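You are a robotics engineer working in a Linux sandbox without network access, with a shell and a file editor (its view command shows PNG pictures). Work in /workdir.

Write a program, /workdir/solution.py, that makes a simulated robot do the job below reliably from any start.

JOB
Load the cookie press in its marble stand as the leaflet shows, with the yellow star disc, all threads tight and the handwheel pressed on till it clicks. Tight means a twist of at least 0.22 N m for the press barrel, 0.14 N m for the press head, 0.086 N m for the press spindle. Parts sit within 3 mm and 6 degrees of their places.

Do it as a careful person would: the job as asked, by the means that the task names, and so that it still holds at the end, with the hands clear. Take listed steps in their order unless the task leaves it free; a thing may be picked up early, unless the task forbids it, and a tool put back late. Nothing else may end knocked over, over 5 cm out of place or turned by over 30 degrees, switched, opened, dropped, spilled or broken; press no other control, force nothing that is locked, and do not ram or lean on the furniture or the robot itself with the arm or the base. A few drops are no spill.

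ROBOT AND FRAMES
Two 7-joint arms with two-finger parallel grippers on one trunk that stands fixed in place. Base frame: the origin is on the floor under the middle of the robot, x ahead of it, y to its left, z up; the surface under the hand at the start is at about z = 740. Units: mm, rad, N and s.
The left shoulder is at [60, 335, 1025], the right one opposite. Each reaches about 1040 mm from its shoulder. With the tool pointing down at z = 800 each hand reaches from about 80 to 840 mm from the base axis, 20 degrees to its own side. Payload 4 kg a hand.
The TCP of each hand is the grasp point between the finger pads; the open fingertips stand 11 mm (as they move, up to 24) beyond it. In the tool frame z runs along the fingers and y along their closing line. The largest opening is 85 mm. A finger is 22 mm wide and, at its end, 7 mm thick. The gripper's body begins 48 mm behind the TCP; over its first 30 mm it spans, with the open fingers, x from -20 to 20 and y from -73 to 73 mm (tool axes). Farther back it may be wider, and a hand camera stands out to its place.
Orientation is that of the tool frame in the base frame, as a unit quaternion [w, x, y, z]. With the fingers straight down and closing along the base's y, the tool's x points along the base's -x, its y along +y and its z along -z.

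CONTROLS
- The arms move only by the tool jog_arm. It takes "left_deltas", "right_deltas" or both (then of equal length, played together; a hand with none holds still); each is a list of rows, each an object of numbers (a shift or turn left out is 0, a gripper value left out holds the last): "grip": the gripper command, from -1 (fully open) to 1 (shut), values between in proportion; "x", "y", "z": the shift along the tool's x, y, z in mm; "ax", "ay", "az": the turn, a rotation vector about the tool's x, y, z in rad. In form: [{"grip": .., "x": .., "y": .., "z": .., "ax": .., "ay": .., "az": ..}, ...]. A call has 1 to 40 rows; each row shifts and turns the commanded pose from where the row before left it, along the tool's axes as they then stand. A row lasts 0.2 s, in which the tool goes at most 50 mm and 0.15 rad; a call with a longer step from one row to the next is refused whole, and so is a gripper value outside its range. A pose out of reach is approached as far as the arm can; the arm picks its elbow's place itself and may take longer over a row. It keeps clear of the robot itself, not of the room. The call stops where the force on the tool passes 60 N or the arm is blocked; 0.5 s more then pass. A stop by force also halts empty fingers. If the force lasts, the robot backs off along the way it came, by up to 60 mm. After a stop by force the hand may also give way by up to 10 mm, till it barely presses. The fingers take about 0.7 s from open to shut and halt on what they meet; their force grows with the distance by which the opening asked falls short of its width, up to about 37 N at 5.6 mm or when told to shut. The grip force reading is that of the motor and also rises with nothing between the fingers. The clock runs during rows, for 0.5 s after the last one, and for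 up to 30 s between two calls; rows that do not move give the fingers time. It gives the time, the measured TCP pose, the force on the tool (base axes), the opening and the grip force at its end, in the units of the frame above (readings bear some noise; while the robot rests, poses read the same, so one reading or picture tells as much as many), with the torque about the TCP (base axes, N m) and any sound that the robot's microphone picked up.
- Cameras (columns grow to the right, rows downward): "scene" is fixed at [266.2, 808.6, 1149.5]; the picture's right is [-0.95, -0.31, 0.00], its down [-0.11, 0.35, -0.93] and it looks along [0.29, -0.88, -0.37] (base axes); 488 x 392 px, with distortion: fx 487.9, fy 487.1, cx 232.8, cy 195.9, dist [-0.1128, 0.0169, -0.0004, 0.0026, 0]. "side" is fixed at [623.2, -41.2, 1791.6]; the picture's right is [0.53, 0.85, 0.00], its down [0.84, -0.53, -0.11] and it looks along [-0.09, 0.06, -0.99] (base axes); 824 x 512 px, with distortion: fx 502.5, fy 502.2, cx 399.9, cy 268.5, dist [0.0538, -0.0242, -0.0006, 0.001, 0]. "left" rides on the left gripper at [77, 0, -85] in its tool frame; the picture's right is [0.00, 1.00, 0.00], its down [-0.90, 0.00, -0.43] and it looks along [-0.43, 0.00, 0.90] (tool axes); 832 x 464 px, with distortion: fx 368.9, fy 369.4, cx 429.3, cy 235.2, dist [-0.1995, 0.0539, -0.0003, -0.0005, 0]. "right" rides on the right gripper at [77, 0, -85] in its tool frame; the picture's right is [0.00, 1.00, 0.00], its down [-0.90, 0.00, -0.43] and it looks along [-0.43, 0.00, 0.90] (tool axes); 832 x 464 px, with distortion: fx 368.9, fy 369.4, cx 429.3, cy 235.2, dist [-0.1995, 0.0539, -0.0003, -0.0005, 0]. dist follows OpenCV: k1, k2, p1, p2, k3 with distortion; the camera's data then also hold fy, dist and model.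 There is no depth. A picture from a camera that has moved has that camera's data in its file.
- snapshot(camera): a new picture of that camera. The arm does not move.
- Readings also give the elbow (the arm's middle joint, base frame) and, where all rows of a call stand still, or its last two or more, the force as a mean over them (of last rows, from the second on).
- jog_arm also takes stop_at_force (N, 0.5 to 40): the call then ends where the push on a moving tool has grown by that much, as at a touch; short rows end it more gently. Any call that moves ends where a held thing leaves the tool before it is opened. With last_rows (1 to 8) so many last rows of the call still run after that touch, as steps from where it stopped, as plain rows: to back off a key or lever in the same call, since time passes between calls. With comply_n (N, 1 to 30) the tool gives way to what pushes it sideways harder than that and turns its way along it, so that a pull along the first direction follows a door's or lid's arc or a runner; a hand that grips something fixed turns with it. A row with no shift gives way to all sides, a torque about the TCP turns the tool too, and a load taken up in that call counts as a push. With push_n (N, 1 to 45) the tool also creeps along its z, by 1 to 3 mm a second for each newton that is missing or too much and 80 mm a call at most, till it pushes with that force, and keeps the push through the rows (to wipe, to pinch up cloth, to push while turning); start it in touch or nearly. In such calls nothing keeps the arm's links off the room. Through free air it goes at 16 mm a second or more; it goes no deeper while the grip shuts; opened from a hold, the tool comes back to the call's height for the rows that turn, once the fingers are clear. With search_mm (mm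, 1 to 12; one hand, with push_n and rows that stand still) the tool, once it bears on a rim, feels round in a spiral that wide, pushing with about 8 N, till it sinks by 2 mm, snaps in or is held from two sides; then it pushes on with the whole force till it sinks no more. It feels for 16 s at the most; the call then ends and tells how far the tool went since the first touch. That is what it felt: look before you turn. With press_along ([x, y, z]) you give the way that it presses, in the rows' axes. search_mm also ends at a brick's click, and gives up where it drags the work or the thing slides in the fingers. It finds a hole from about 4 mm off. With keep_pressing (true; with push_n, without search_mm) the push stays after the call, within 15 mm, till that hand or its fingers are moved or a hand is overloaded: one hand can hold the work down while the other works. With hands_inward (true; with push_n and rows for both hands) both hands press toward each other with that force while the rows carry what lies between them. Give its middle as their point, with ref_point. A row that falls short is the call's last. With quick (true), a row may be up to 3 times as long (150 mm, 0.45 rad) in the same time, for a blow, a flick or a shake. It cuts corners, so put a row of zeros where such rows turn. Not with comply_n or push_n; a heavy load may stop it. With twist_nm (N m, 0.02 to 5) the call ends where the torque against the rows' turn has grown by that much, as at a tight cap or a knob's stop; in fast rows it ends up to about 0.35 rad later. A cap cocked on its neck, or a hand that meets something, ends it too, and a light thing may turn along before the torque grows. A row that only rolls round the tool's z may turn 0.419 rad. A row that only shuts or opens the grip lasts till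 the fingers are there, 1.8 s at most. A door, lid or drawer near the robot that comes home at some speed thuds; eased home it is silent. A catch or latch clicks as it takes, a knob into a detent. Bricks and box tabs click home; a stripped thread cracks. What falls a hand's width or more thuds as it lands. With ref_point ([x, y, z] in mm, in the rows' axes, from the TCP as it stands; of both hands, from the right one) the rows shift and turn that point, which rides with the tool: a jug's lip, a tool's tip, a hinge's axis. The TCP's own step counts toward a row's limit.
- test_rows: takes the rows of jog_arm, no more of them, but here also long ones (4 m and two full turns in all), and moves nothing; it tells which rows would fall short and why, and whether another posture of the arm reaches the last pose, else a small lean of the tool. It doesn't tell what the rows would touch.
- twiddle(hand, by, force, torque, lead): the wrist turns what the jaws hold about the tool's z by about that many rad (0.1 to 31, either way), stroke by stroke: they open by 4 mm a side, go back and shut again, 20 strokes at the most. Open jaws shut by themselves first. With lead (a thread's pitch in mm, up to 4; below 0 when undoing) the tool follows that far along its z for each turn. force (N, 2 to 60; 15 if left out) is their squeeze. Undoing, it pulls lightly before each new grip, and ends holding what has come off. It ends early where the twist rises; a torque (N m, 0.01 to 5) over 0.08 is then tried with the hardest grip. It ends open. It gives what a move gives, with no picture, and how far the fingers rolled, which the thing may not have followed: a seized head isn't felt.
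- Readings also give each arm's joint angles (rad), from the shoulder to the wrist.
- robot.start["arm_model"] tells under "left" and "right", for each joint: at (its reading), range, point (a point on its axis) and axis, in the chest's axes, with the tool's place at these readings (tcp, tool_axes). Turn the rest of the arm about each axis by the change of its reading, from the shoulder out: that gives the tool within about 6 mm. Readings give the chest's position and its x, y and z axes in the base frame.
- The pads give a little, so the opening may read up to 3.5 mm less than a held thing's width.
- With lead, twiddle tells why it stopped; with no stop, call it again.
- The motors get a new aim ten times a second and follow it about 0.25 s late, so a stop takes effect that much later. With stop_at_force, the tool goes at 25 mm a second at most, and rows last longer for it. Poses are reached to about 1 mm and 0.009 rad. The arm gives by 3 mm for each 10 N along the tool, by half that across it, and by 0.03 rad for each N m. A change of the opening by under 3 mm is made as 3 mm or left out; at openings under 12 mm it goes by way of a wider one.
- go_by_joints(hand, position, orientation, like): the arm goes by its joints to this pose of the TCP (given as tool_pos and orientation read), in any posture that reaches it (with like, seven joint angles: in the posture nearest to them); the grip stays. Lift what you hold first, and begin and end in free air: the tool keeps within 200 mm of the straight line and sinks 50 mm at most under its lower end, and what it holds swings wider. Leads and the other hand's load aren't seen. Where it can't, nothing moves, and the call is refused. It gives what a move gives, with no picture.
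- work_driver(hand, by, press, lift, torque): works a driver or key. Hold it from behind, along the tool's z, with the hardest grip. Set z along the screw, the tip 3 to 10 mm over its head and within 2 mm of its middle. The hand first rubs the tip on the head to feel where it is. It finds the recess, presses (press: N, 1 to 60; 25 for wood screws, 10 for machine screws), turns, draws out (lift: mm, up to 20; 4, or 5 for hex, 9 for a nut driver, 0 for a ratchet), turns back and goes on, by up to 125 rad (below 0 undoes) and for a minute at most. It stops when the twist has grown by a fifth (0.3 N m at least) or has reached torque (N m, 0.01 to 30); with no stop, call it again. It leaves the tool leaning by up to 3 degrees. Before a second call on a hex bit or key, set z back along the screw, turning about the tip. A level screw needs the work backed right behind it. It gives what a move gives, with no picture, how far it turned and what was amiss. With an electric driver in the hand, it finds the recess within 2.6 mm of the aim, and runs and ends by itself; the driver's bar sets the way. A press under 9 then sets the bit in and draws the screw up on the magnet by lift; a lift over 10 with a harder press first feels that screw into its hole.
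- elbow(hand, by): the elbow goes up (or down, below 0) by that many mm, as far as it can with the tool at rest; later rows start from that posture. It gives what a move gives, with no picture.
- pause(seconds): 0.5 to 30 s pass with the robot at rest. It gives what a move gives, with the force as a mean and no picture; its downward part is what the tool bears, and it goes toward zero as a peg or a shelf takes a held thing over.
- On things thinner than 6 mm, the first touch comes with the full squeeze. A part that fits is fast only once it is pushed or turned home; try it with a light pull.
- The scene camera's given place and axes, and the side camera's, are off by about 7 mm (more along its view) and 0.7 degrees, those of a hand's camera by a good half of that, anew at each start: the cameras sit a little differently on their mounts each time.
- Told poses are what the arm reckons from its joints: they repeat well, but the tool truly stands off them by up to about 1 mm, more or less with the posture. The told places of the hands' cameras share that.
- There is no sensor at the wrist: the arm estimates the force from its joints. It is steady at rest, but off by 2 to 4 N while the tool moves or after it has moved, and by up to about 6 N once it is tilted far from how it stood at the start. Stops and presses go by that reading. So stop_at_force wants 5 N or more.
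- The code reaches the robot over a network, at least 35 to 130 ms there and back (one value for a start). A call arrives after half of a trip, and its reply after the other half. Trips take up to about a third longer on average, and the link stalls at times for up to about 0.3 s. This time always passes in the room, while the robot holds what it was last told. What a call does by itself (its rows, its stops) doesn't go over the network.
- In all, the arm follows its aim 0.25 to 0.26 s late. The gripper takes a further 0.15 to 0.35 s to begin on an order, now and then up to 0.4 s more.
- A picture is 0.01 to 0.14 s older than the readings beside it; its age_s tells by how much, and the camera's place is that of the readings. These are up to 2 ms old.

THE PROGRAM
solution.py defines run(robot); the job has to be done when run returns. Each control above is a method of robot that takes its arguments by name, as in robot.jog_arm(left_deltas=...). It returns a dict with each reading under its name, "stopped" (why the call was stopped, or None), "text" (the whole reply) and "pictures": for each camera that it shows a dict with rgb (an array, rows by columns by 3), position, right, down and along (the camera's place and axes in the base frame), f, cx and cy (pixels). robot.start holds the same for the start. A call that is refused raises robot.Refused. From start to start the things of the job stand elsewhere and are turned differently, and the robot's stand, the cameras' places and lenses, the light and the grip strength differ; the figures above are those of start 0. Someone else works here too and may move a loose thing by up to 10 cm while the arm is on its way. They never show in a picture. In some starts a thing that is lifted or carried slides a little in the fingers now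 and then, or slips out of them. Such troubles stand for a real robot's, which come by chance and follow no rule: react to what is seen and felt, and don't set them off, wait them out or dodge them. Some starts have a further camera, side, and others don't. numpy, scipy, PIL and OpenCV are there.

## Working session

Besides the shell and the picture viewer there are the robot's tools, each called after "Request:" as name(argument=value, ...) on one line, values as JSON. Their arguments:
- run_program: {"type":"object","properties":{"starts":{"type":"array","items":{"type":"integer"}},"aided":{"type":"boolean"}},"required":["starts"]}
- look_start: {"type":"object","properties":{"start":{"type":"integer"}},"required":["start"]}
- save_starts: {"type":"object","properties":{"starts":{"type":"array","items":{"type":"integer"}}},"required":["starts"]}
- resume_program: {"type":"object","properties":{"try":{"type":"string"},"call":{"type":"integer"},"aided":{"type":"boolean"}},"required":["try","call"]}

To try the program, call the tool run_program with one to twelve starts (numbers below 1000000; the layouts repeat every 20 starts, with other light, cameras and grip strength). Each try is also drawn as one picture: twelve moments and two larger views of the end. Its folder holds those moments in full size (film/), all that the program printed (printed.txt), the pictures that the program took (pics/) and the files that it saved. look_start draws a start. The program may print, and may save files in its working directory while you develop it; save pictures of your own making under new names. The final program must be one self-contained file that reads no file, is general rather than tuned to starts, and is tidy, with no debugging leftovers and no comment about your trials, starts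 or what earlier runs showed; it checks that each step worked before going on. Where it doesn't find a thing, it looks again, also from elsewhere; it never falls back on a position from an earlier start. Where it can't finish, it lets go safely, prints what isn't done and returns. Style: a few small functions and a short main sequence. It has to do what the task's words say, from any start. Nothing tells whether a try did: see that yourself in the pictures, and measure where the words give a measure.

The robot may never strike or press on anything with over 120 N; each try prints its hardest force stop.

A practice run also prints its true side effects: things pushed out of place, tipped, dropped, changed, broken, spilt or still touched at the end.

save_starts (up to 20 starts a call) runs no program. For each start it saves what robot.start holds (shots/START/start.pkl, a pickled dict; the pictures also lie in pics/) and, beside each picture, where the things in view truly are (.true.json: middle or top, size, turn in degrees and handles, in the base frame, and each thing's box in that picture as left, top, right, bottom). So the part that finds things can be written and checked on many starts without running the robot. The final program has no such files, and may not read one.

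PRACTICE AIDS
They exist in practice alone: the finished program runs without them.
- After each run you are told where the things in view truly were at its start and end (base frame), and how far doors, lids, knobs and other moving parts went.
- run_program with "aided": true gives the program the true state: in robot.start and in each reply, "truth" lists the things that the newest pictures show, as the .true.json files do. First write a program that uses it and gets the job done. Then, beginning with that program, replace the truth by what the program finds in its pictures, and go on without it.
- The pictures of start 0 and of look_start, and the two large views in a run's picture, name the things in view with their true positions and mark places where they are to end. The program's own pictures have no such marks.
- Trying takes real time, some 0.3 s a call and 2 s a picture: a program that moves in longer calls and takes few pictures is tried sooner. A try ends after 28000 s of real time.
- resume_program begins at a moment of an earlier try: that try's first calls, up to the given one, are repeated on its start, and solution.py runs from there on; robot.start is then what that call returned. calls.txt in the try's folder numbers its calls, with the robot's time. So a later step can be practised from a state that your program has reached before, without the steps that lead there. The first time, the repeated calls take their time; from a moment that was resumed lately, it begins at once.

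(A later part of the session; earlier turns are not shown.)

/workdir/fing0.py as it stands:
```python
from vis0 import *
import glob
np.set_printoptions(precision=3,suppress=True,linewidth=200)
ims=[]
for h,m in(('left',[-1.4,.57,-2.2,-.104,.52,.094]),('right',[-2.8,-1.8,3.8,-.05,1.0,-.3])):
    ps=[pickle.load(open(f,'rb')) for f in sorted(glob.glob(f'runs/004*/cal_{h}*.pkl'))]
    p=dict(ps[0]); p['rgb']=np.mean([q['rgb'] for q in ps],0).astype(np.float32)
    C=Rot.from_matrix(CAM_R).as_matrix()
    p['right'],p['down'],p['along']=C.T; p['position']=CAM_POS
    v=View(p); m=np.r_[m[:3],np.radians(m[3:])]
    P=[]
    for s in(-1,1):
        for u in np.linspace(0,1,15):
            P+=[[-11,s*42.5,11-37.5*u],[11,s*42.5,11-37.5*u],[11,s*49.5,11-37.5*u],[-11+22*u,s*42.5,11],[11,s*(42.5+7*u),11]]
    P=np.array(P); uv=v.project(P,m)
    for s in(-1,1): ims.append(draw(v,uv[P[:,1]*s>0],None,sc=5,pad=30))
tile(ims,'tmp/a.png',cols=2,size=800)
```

View /workdir/tmp/a.png

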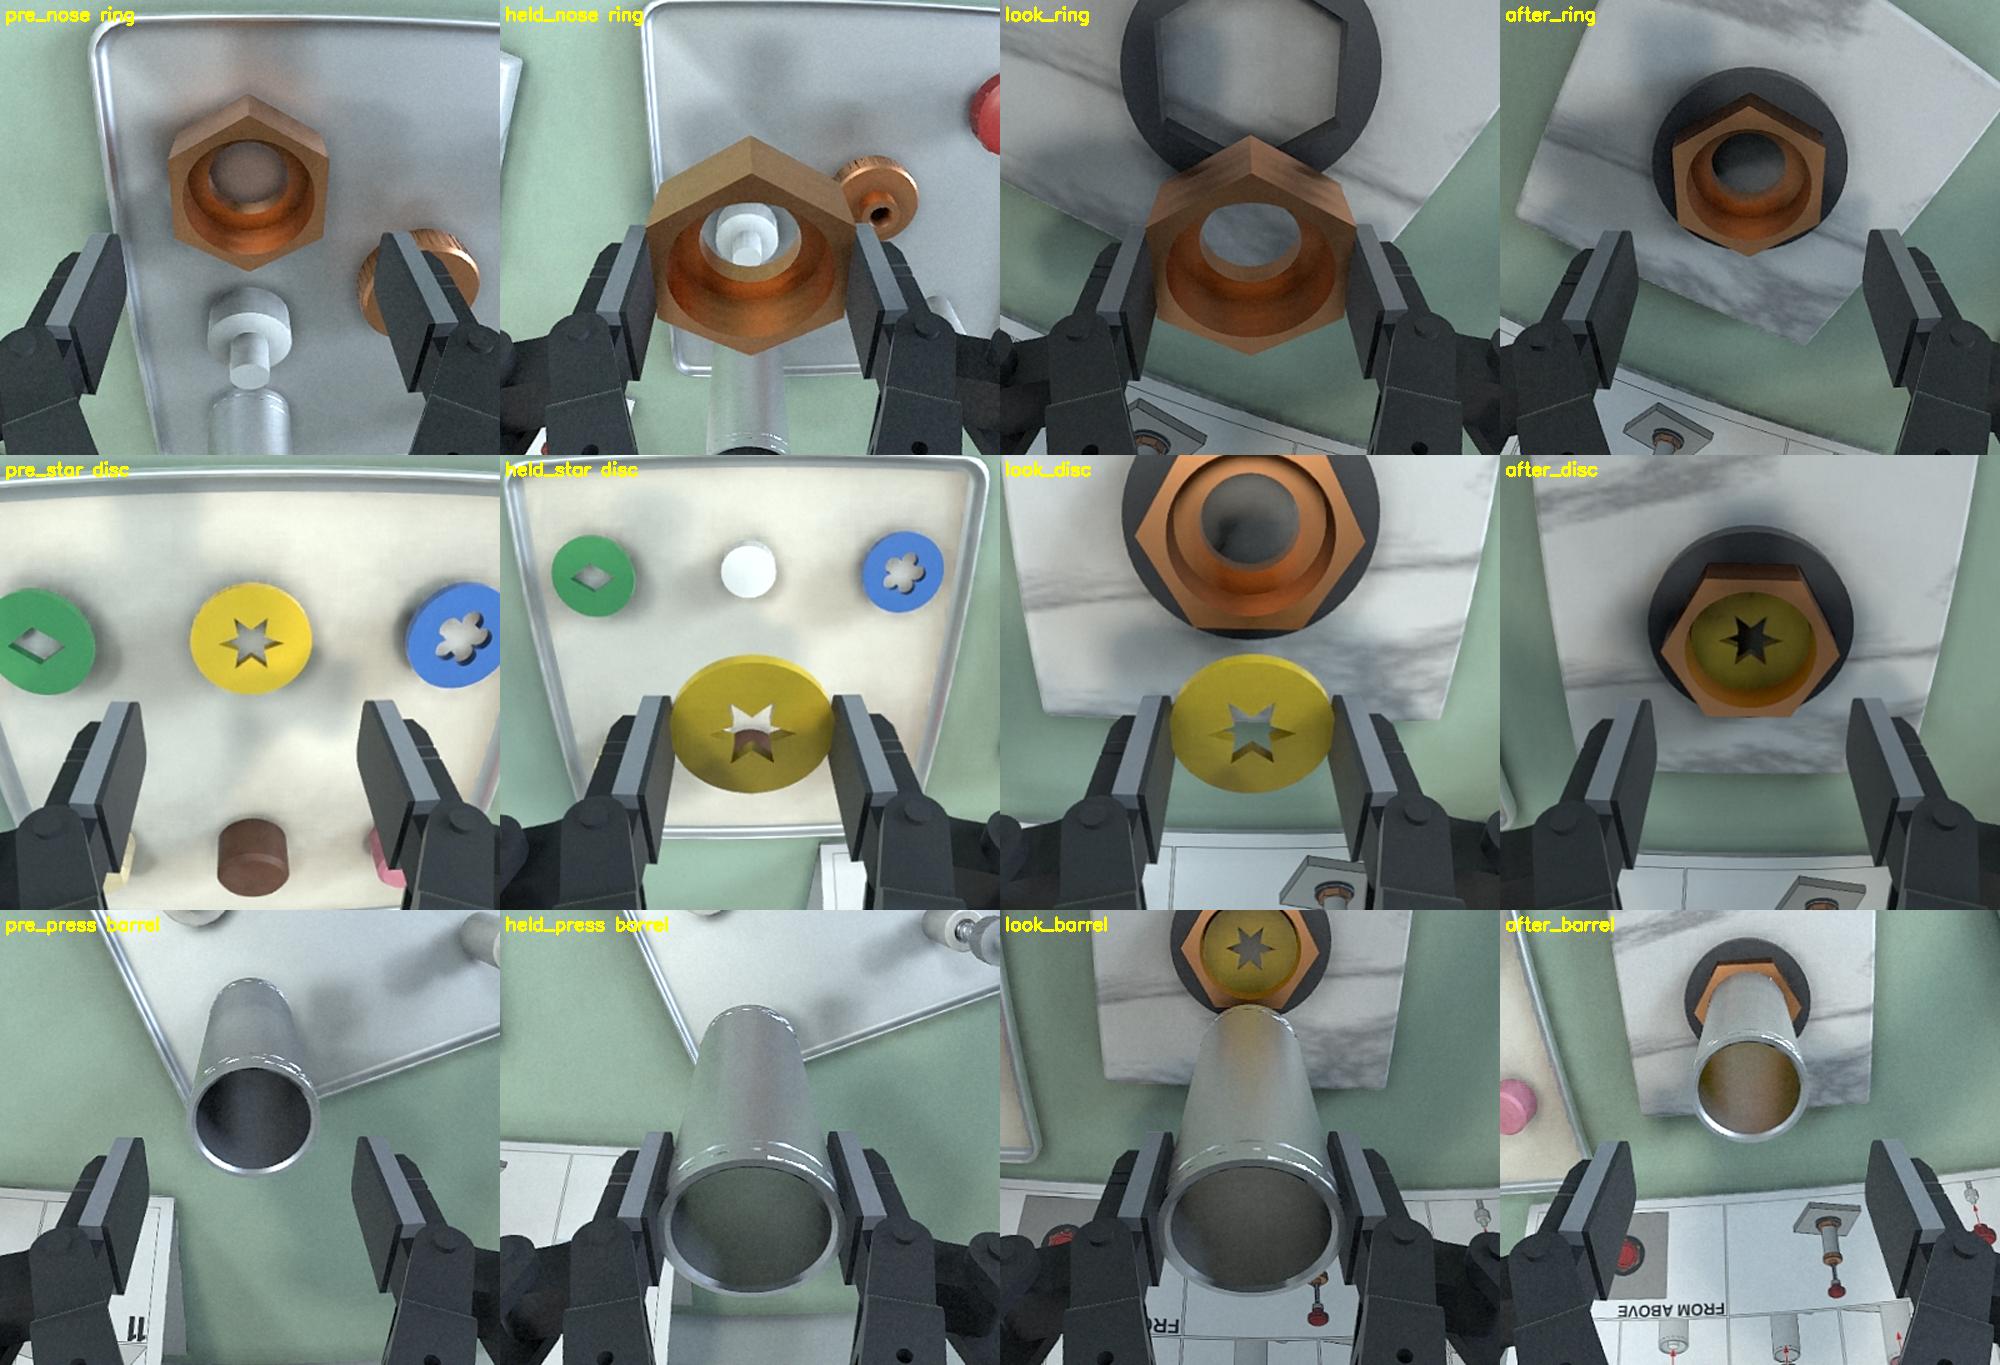

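View /workdir/tmp/b.png

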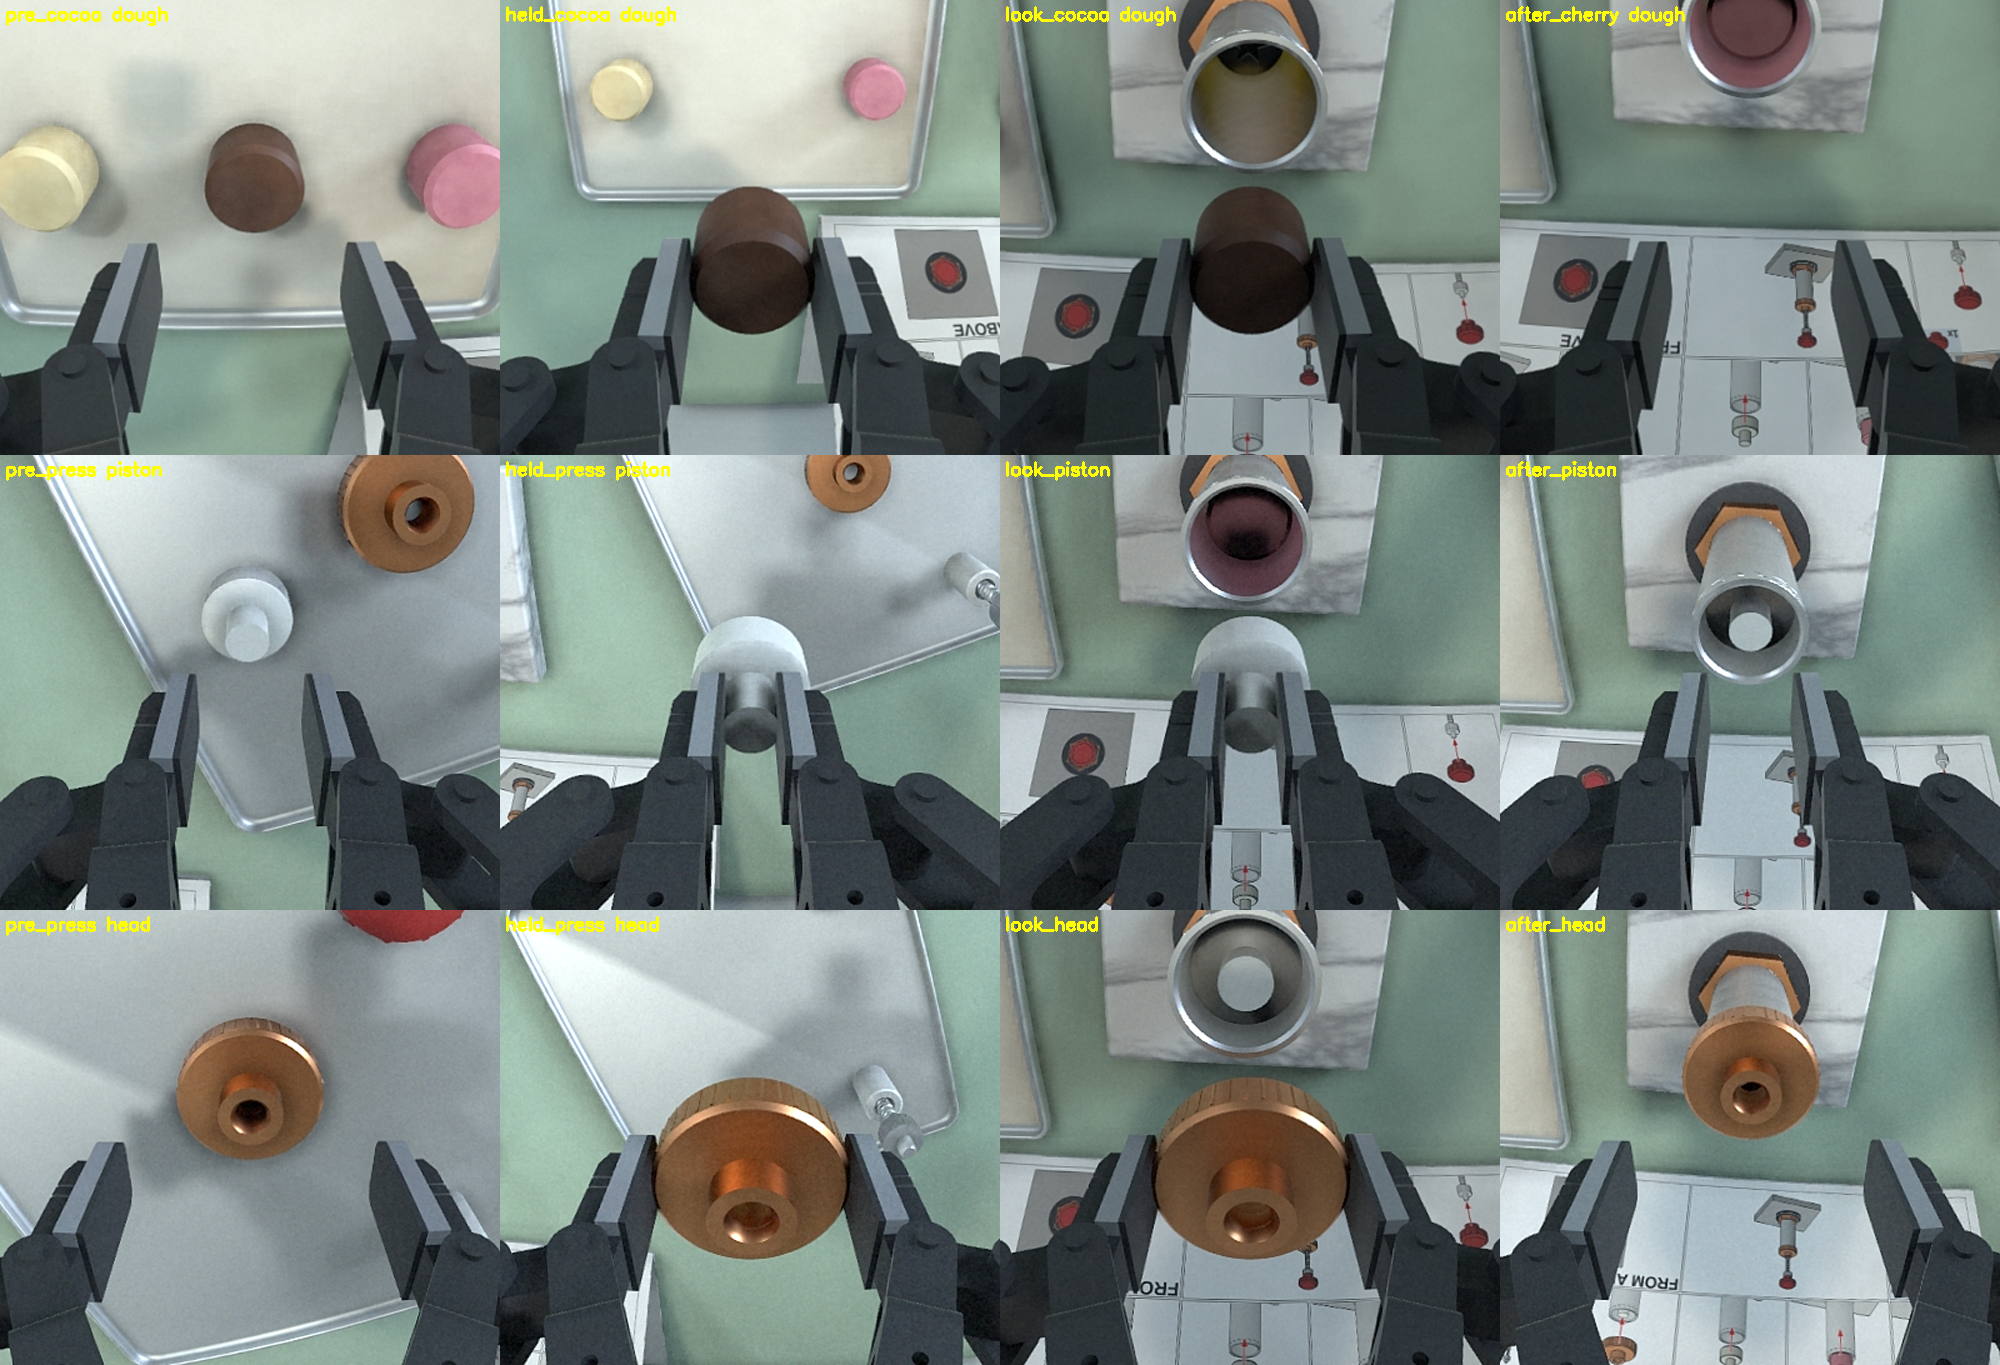

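View /workdir/tmp/c.png

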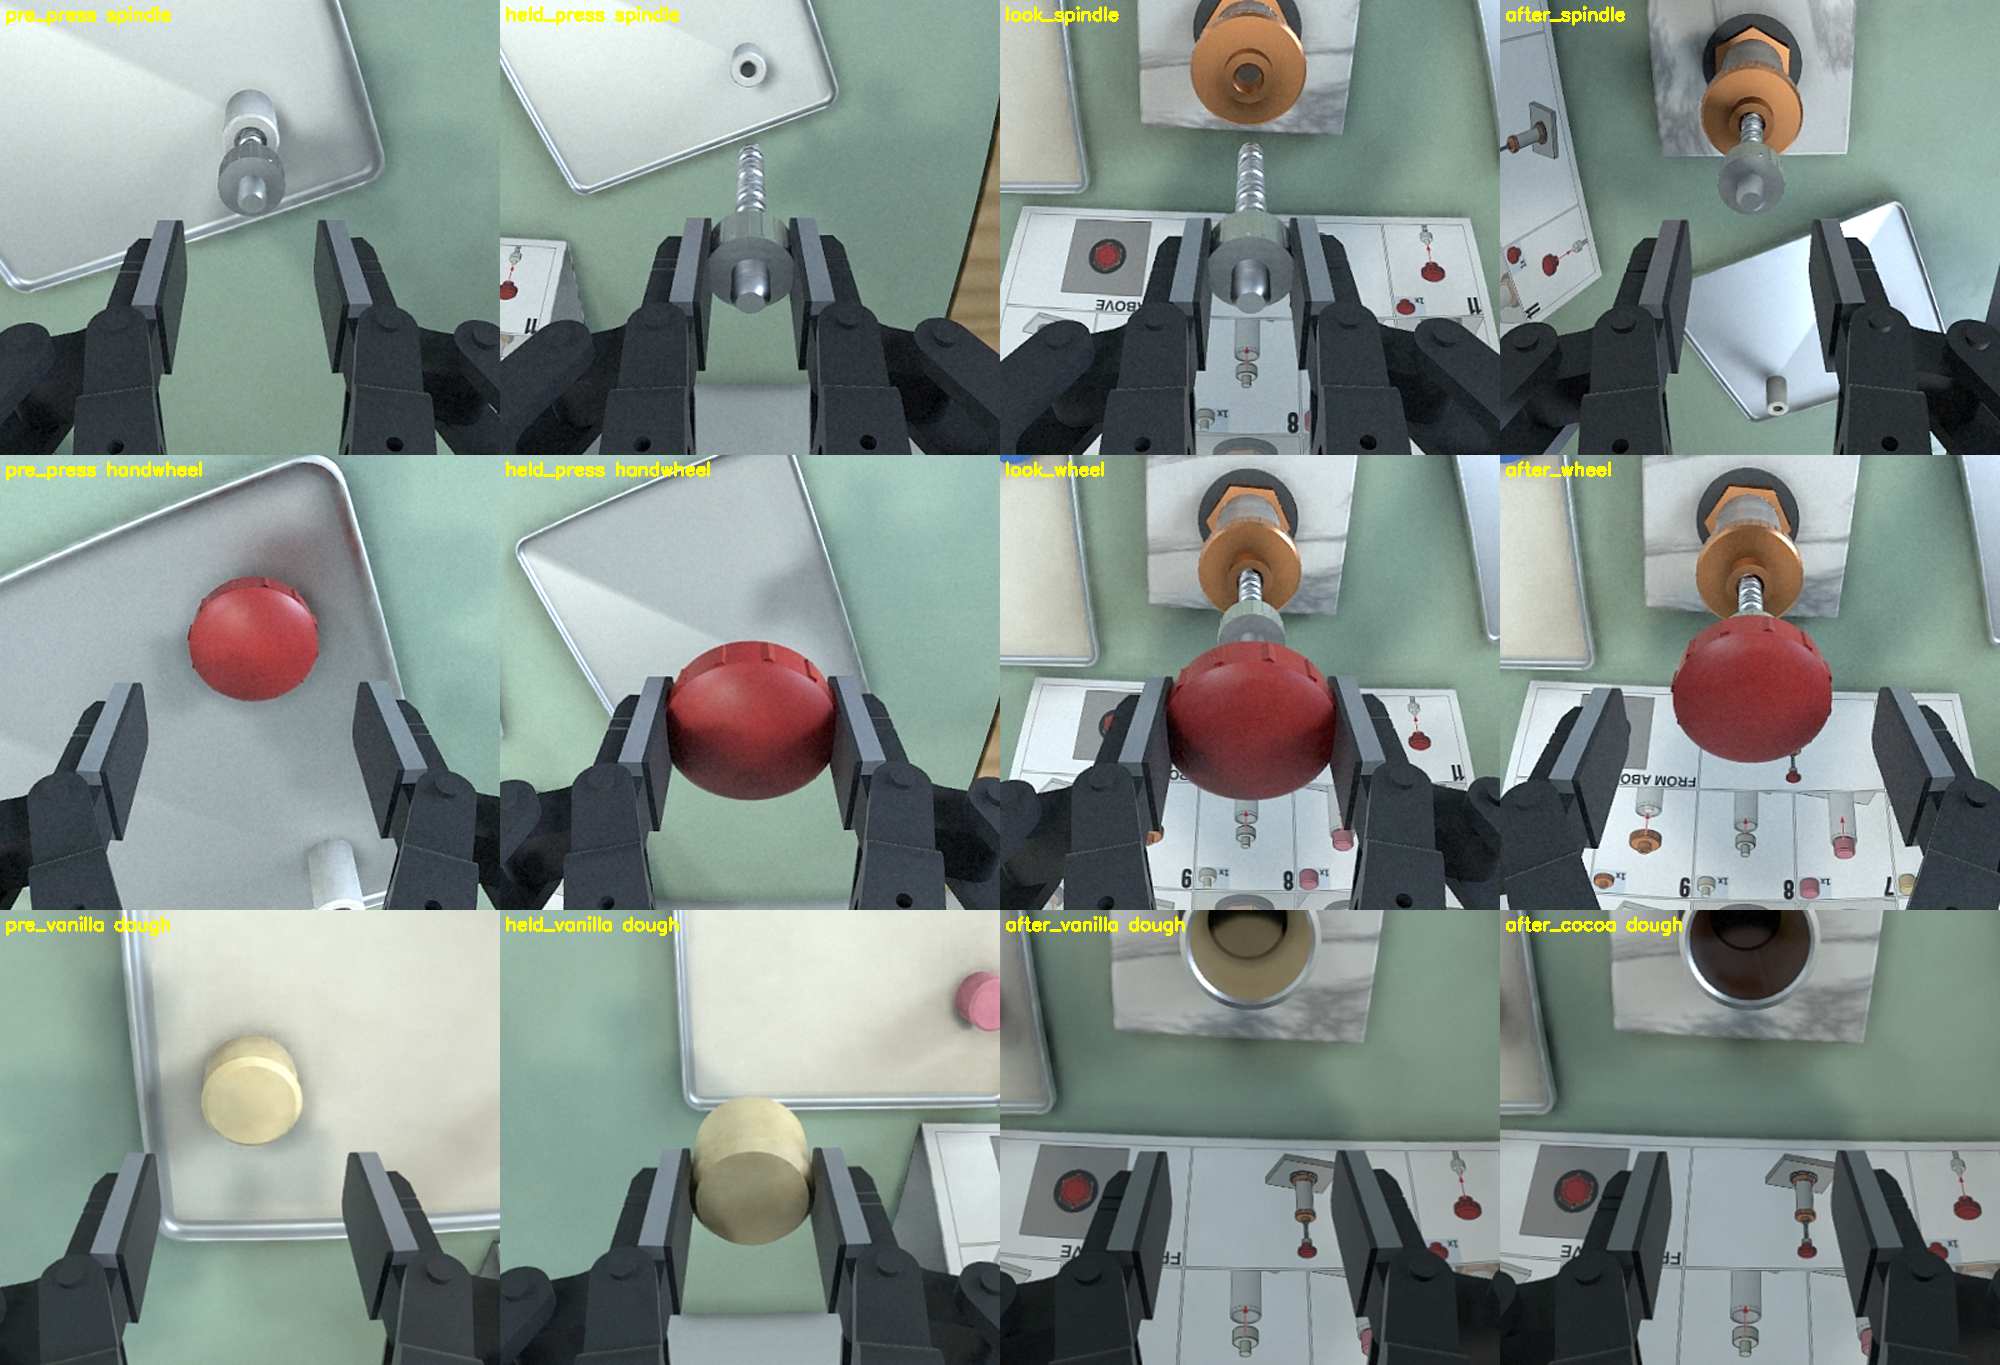

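```bash
cd /workdir && python3 fing0.py; grep -E "Mz|over|open|TRUTH.*spindle" runs/009_start2/printed.txt | cut -c1-210 | head -70
```

```text
    TRUTH {'name': 'press spindle', 'centre': [609.0, -20.0, 947.0], 'size': [24.0, 24.0, 94.0], 'yaw': -98.0, 'tilt': 0, 'foot_top_z': [900.0, 994.0]}
   Mz -0.03 -0.07 -0.07 [0.271, 0.648, -0.565, 1.309, 0.499, 0.918, 2.749]
    TRUTH {'name': 'press spindle', 'centre': [609.0, -20.0, 946.0], 'size': [24.0, 24.0, 94.0], 'yaw': -158.0, 'tilt': 0, 'foot_top_z': [899.0, 993.0]}
   Mz 0.14 0.09 0.1 [0.276, 0.646, -0.553, 1.309, 0.49, 0.916, 2.758]
   Mz 0.0 0.14 -0.11 [0.283, 0.641, -0.539, 1.314, 0.478, 0.908, 2.766]
   Mz -0.01 -0.03 -0.12 [0.278, 0.646, -0.553, 1.316, 0.492, 0.911, 2.754]
    TRUTH {'name': 'press spindle', 'centre': [608.0, -20.0, 944.0], 'size': [24.0, 24.0, 94.0], 'yaw': 22.0, 'tilt': 0, 'foot_top_z': [897.0, 991.0]}
   Mz -0.2 -0.05 0.14 [0.288, 0.642, -0.536, 1.318, 0.48, 0.909, 2.758]
   Mz -0.07 -0.09 -0.07 [0.291, 0.639, -0.524, 1.323, 0.466, 0.901, 2.77]
   Mz -0.08 0.13 -0.06 [0.283, 0.644, -0.541, 1.323, 0.478, 0.902, 2.758]
    TRUTH {'name': 'press spindle', 'centre': [608.0, -20.0, 942.0], 'size': [24.0, 24.0, 94.0], 'yaw': -159.0, 'tilt': 0, 'foot_top_z': [895.0, 989.0]}
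   Mz 0.17 -0.1 -0.25 [0.272, 0.641, -0.536, 1.326, 0.464, 0.899, 2.777]
   Mz 0.03 -0.16 -0.19 [0.295, 0.644, -0.515, 1.312, 0.461, 0.902, 2.773]
   Mz -0.07 -0.02 -0.03 [0.295, 0.644, -0.51, 1.312, 0.45, 0.901, 2.782]
    TRUTH {'name': 'press spindle', 'centre': [608.0, -20.0, 940.0], 'size': [24.0, 24.0, 94.0], 'yaw': 21.0, 'tilt': 0, 'foot_top_z': [893.0, 987.0]}
   Mz -0.23 0.05 0.06 [0.518, 0.648, -0.288, 1.25, 0.487, 0.998, 2.274]
   Mz -0.06 0.0 -0.03 [0.291, 0.644, -0.515, 1.318, 0.456, 0.892, 2.779]
   Mz -0.24 0.0 -0.01 [0.6, 0.681, -0.211, 1.18, 0.485, 1.084, 2.08]
    TRUTH {'name': 'press spindle', 'centre': [608.0, -20.0, 939.0], 'size': [24.0, 24.0, 94.0], 'yaw': -97.0, 'tilt': 0, 'foot_top_z': [892.0, 986.0]}
   Mz 0.04 0.05 0.0 [0.297, 0.646, -0.508, 1.318, 0.454, 0.89, 2.782]
   Mz -0.04 -0.03 -0.01 [0.302, 0.642, -0.497, 1.323, 0.445, 0.883, 2.784]
   Mz -0.02 -0.27 -0.28 [0.305, 0.641, -0.485, 1.326, 0.433, 0.878, 2.787]
    TRUTH {'name': 'press spindle', 'centre': [608.0, -20.0, 937.0], 'size': [24.0, 24.0, 94.0], 'yaw': 83.0, 'tilt': 0, 'foot_top_z': [890.0, 984.0]}
   Mz 0.11 0.03 -0.05 [0.311, 0.639, -0.482, 1.33, 0.433, 0.874, 2.787]
   Mz -0.04 0.0 0.02 [0.316, 0.639, -0.475, 1.332, 0.435, 0.873, 2.784]
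    TRUTH {'name': 'press spindle', 'centre': [608.0, -20.0, 936.0], 'size': [24.0, 24.0, 94.0], 'yaw': -37.0, 'tilt': 0, 'foot_top_z': [889.0, 983.0]}
   Mz 0.08 0.12 -0.07 [0.316, 0.639, -0.473, 1.333, 0.429, 0.871, 2.793]
    TRUTH {'name': 'press spindle', 'centre': [608.0, -20.0, 935.0], 'size': [24.0, 24.0, 94.0], 'yaw': -97.0, 'tilt': 0, 'foot_top_z': [888.0, 982.0]}
   Mz -0.11 -0.08 0.06 [0.321, 0.634, -0.463, 1.342, 0.422, 0.86, 2.793]
    TRUTH {'name': 'press spindle', 'centre': [608.0, -20.0, 935.0], 'size': [24.0, 24.0, 94.0], 'yaw': -142.0, 'tilt': 0, 'foot_top_z': [888.0, 982.0]}
   Mz -0.02 -0.1 -0.1 [0.649, 0.691, -0.141, 1.168, 0.454, 1.098, 2.014]
    TRUTH {'name': 'press spindle', 'centre': [608.0, -19.0, 935.0], 'size': [24.0, 24.0, 94.0], 'yaw': -140.0, 'tilt': 0, 'foot_top_z': [888.0, 982.0]}
   Mz 0.03 -0.09 -0.2 [0.312, 0.639, -0.473, 1.332, 0.426, 0.867, 2.796]
    TRUTH {'name': 'press spindle', 'centre': [608.0, -20.0, 935.0], 'size': [24.0, 24.0, 94.0], 'yaw': -143.0, 'tilt': 0, 'foot_top_z': [888.0, 982.0]}
over22       t679.8 [603.1 -22.5 977.8] yaw 26.5 [19.12  9.58] F [-1.7, -0.6, 1.7] M [0.1, -0.12, -0.1] w 23.7 3.8 j7 1.812 ['stopped in row 1 (left hand): the held thing left the tool; the commanded pose is no
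over22       t681.2 [602.9 -22.5 977.5] yaw 22.8 [19.78  8.35] F [-0.4, -0.9, 1.4] M [0.09, 0.05, 0.03] w 32.0 0.1 j7 1.861 ['stopped in row 1 (left hand): the held thing left the tool; the commanded pose is no
over22       t682.6 [602.7 -22.  977.4] yaw 19.4 [20.22  7.21] F [-0.4, -1.4, 1.4] M [0.12, 0.02, 0.07] w 23.2 46.7 j7 1.913 []
over22       t683.3 [602.5 -21.9 977.8] yaw 16.3 [20.59  6.13] F [-2.1, -0.8, 1.4] M [-0.04, -0.32, -0.01] w 23.7 3.5 j7 1.958 ['stopped in row 1 (left hand): the held thing left the tool; the commanded pose is
    TRUTH {'name': 'press spindle', 'centre': [608.0, -20.0, 935.0], 'size': [24.0, 24.0, 94.0], 'yaw': -143.0, 'tilt': 0, 'foot_top_z': [888.0, 982.0]}
open         t684.5 [602.4 -21.7 977.3] yaw 16.3 [20.59  6.13] F [-1.3, -1.4, 1.2] M [0.03, -0.25, 0.03] w 31.2 0.1 j7 1.957 []
over21       t688.4 [602.9 -23.7 977.7] yaw 26.8 [19.18  9.76] F [-0.4, 1.5, 3.1] M [0.21, 0.08, -0.11] w 23.7 16.8 j7 1.803 []
over21       t689.2 [602.4 -23.9 977.3] yaw 23.3 [19.78  8.78] F [-0.6, -0.4, 2.7] M [0.38, 0.01, 0.22] w 23.2 16.3 j7 1.848 []
over21       t690.0 [602.5 -23.3 977.3] yaw 19.8 [20.27  7.52] F [-0.4, -0.1, 1.8] M [-0.13, 0.08, 0.14] w 23.2 16.9 j7 1.899 []
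over21       t690.7 [602.3 -23.1 977.1] yaw 16.4 [20.59  6.15] F [0.7, 0.4, 1.2] M [0.04, 0.18, 0.06] w 23.7 17.6 j7 1.95 []
    TRUTH {'name': 'press spindle', 'centre': [609.0, -21.0, 935.0], 'size': [24.0, 24.0, 94.0], 'yaw': -143.0, 'tilt': 0, 'foot_top_z': [888.0, 982.0]}
open         t692.0 [602.5 -24.1 977.3] yaw 16.3 [20.49  6.11] F [0.5, -1.0, 1.3] M [-0.17, 0.31, -0.12] w 31.2 0.2 j7 1.953 []
over19       t694.8 [603.  -24.3 976.9] yaw 26.6 [19.    9.58] F [-0.7, 0.9, 1.0] M [-0.09, 0.01, 0.05] w 23.7 19.0 j7 1.805 []
over19       t695.6 [602.7 -23.7 977. ] yaw 23.4 [19.49  8.51] F [-0.7, 1.3, 1.9] M [-0.21, 0.09, -0.12] w 23.2 18.5 j7 1.852 []
over19       t696.3 [603.  -23.4 976.9] yaw 20.2 [20.14  7.59] F [-2.4, 0.9, 2.0] M [-0.03, -0.12, 0.25] w 23.2 18.4 j7 1.894 []
over19       t697.1 [602.6 -23.2 976.9] yaw 16.6 [20.6   6.08] F [-0.5, 1.0, 0.9] M [-0.28, -0.07, 0.23] w 23.7 19.4 j7 1.944 []
    TRUTH {'name': 'press spindle', 'centre': [609.0, -21.0, 935.0], 'size': [24.0, 24.0, 94.0], 'yaw': -143.0, 'tilt': 0, 'foot_top_z': [888.0, 982.0]}
open         t698.3 [602.4 -23.3 976.8] yaw 16.2 [20.62  5.99] F [-0.6, 0.2, 0.8] M [-0.27, -0.09, -0.04] w 31.2 0.1 j7 1.951 []
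over0        t701.1 [603.1 -24.3 977.5] yaw 26.9 [19.04  9.86] F [1.6, 0.7, 2.3] M [0.05, 0.29, 0.25] w 23.7 50.6 j7 1.798 []
over0        t701.9 [602.7 -23.9 977.4] yaw 23.8 [19.64  8.85] F [-0.9, 1.1, 3.1] M [-0.2, 0.21, 0.38] w 23.2 50.7 j7 1.84 []
over0        t702.7 [602.7 -23.5 977.6] yaw 20.4 [20.1   7.71] F [-1.2, 1.9, 2.7] M [-0.26, 0.22, 0.39] w 23.2 50.6 j7 1.887 []
over0        t703.5 [602.6 -23.2 977.5] yaw 17.3 [20.63  6.54] F [0.6, 0.7, 0.3] M [0.11, 0.22, 0.33] w 23.7 50.7 j7 1.932 []
    TRUTH {'name': 'press spindle', 'centre': [609.0, -21.0, 935.0], 'size': [24.0, 24.0, 94.0], 'yaw': -144.0, 'tilt': 0, 'foot_top_z': [888.0, 982.0]}
open         t704.5 [603.  -24.2 977.5] yaw 16.1 [20.73  5.99] F [0.3, 0.2, 0.3] M [0.11, -0.2, -0.25] w 31.7 0.2 j7 1.95 []
```

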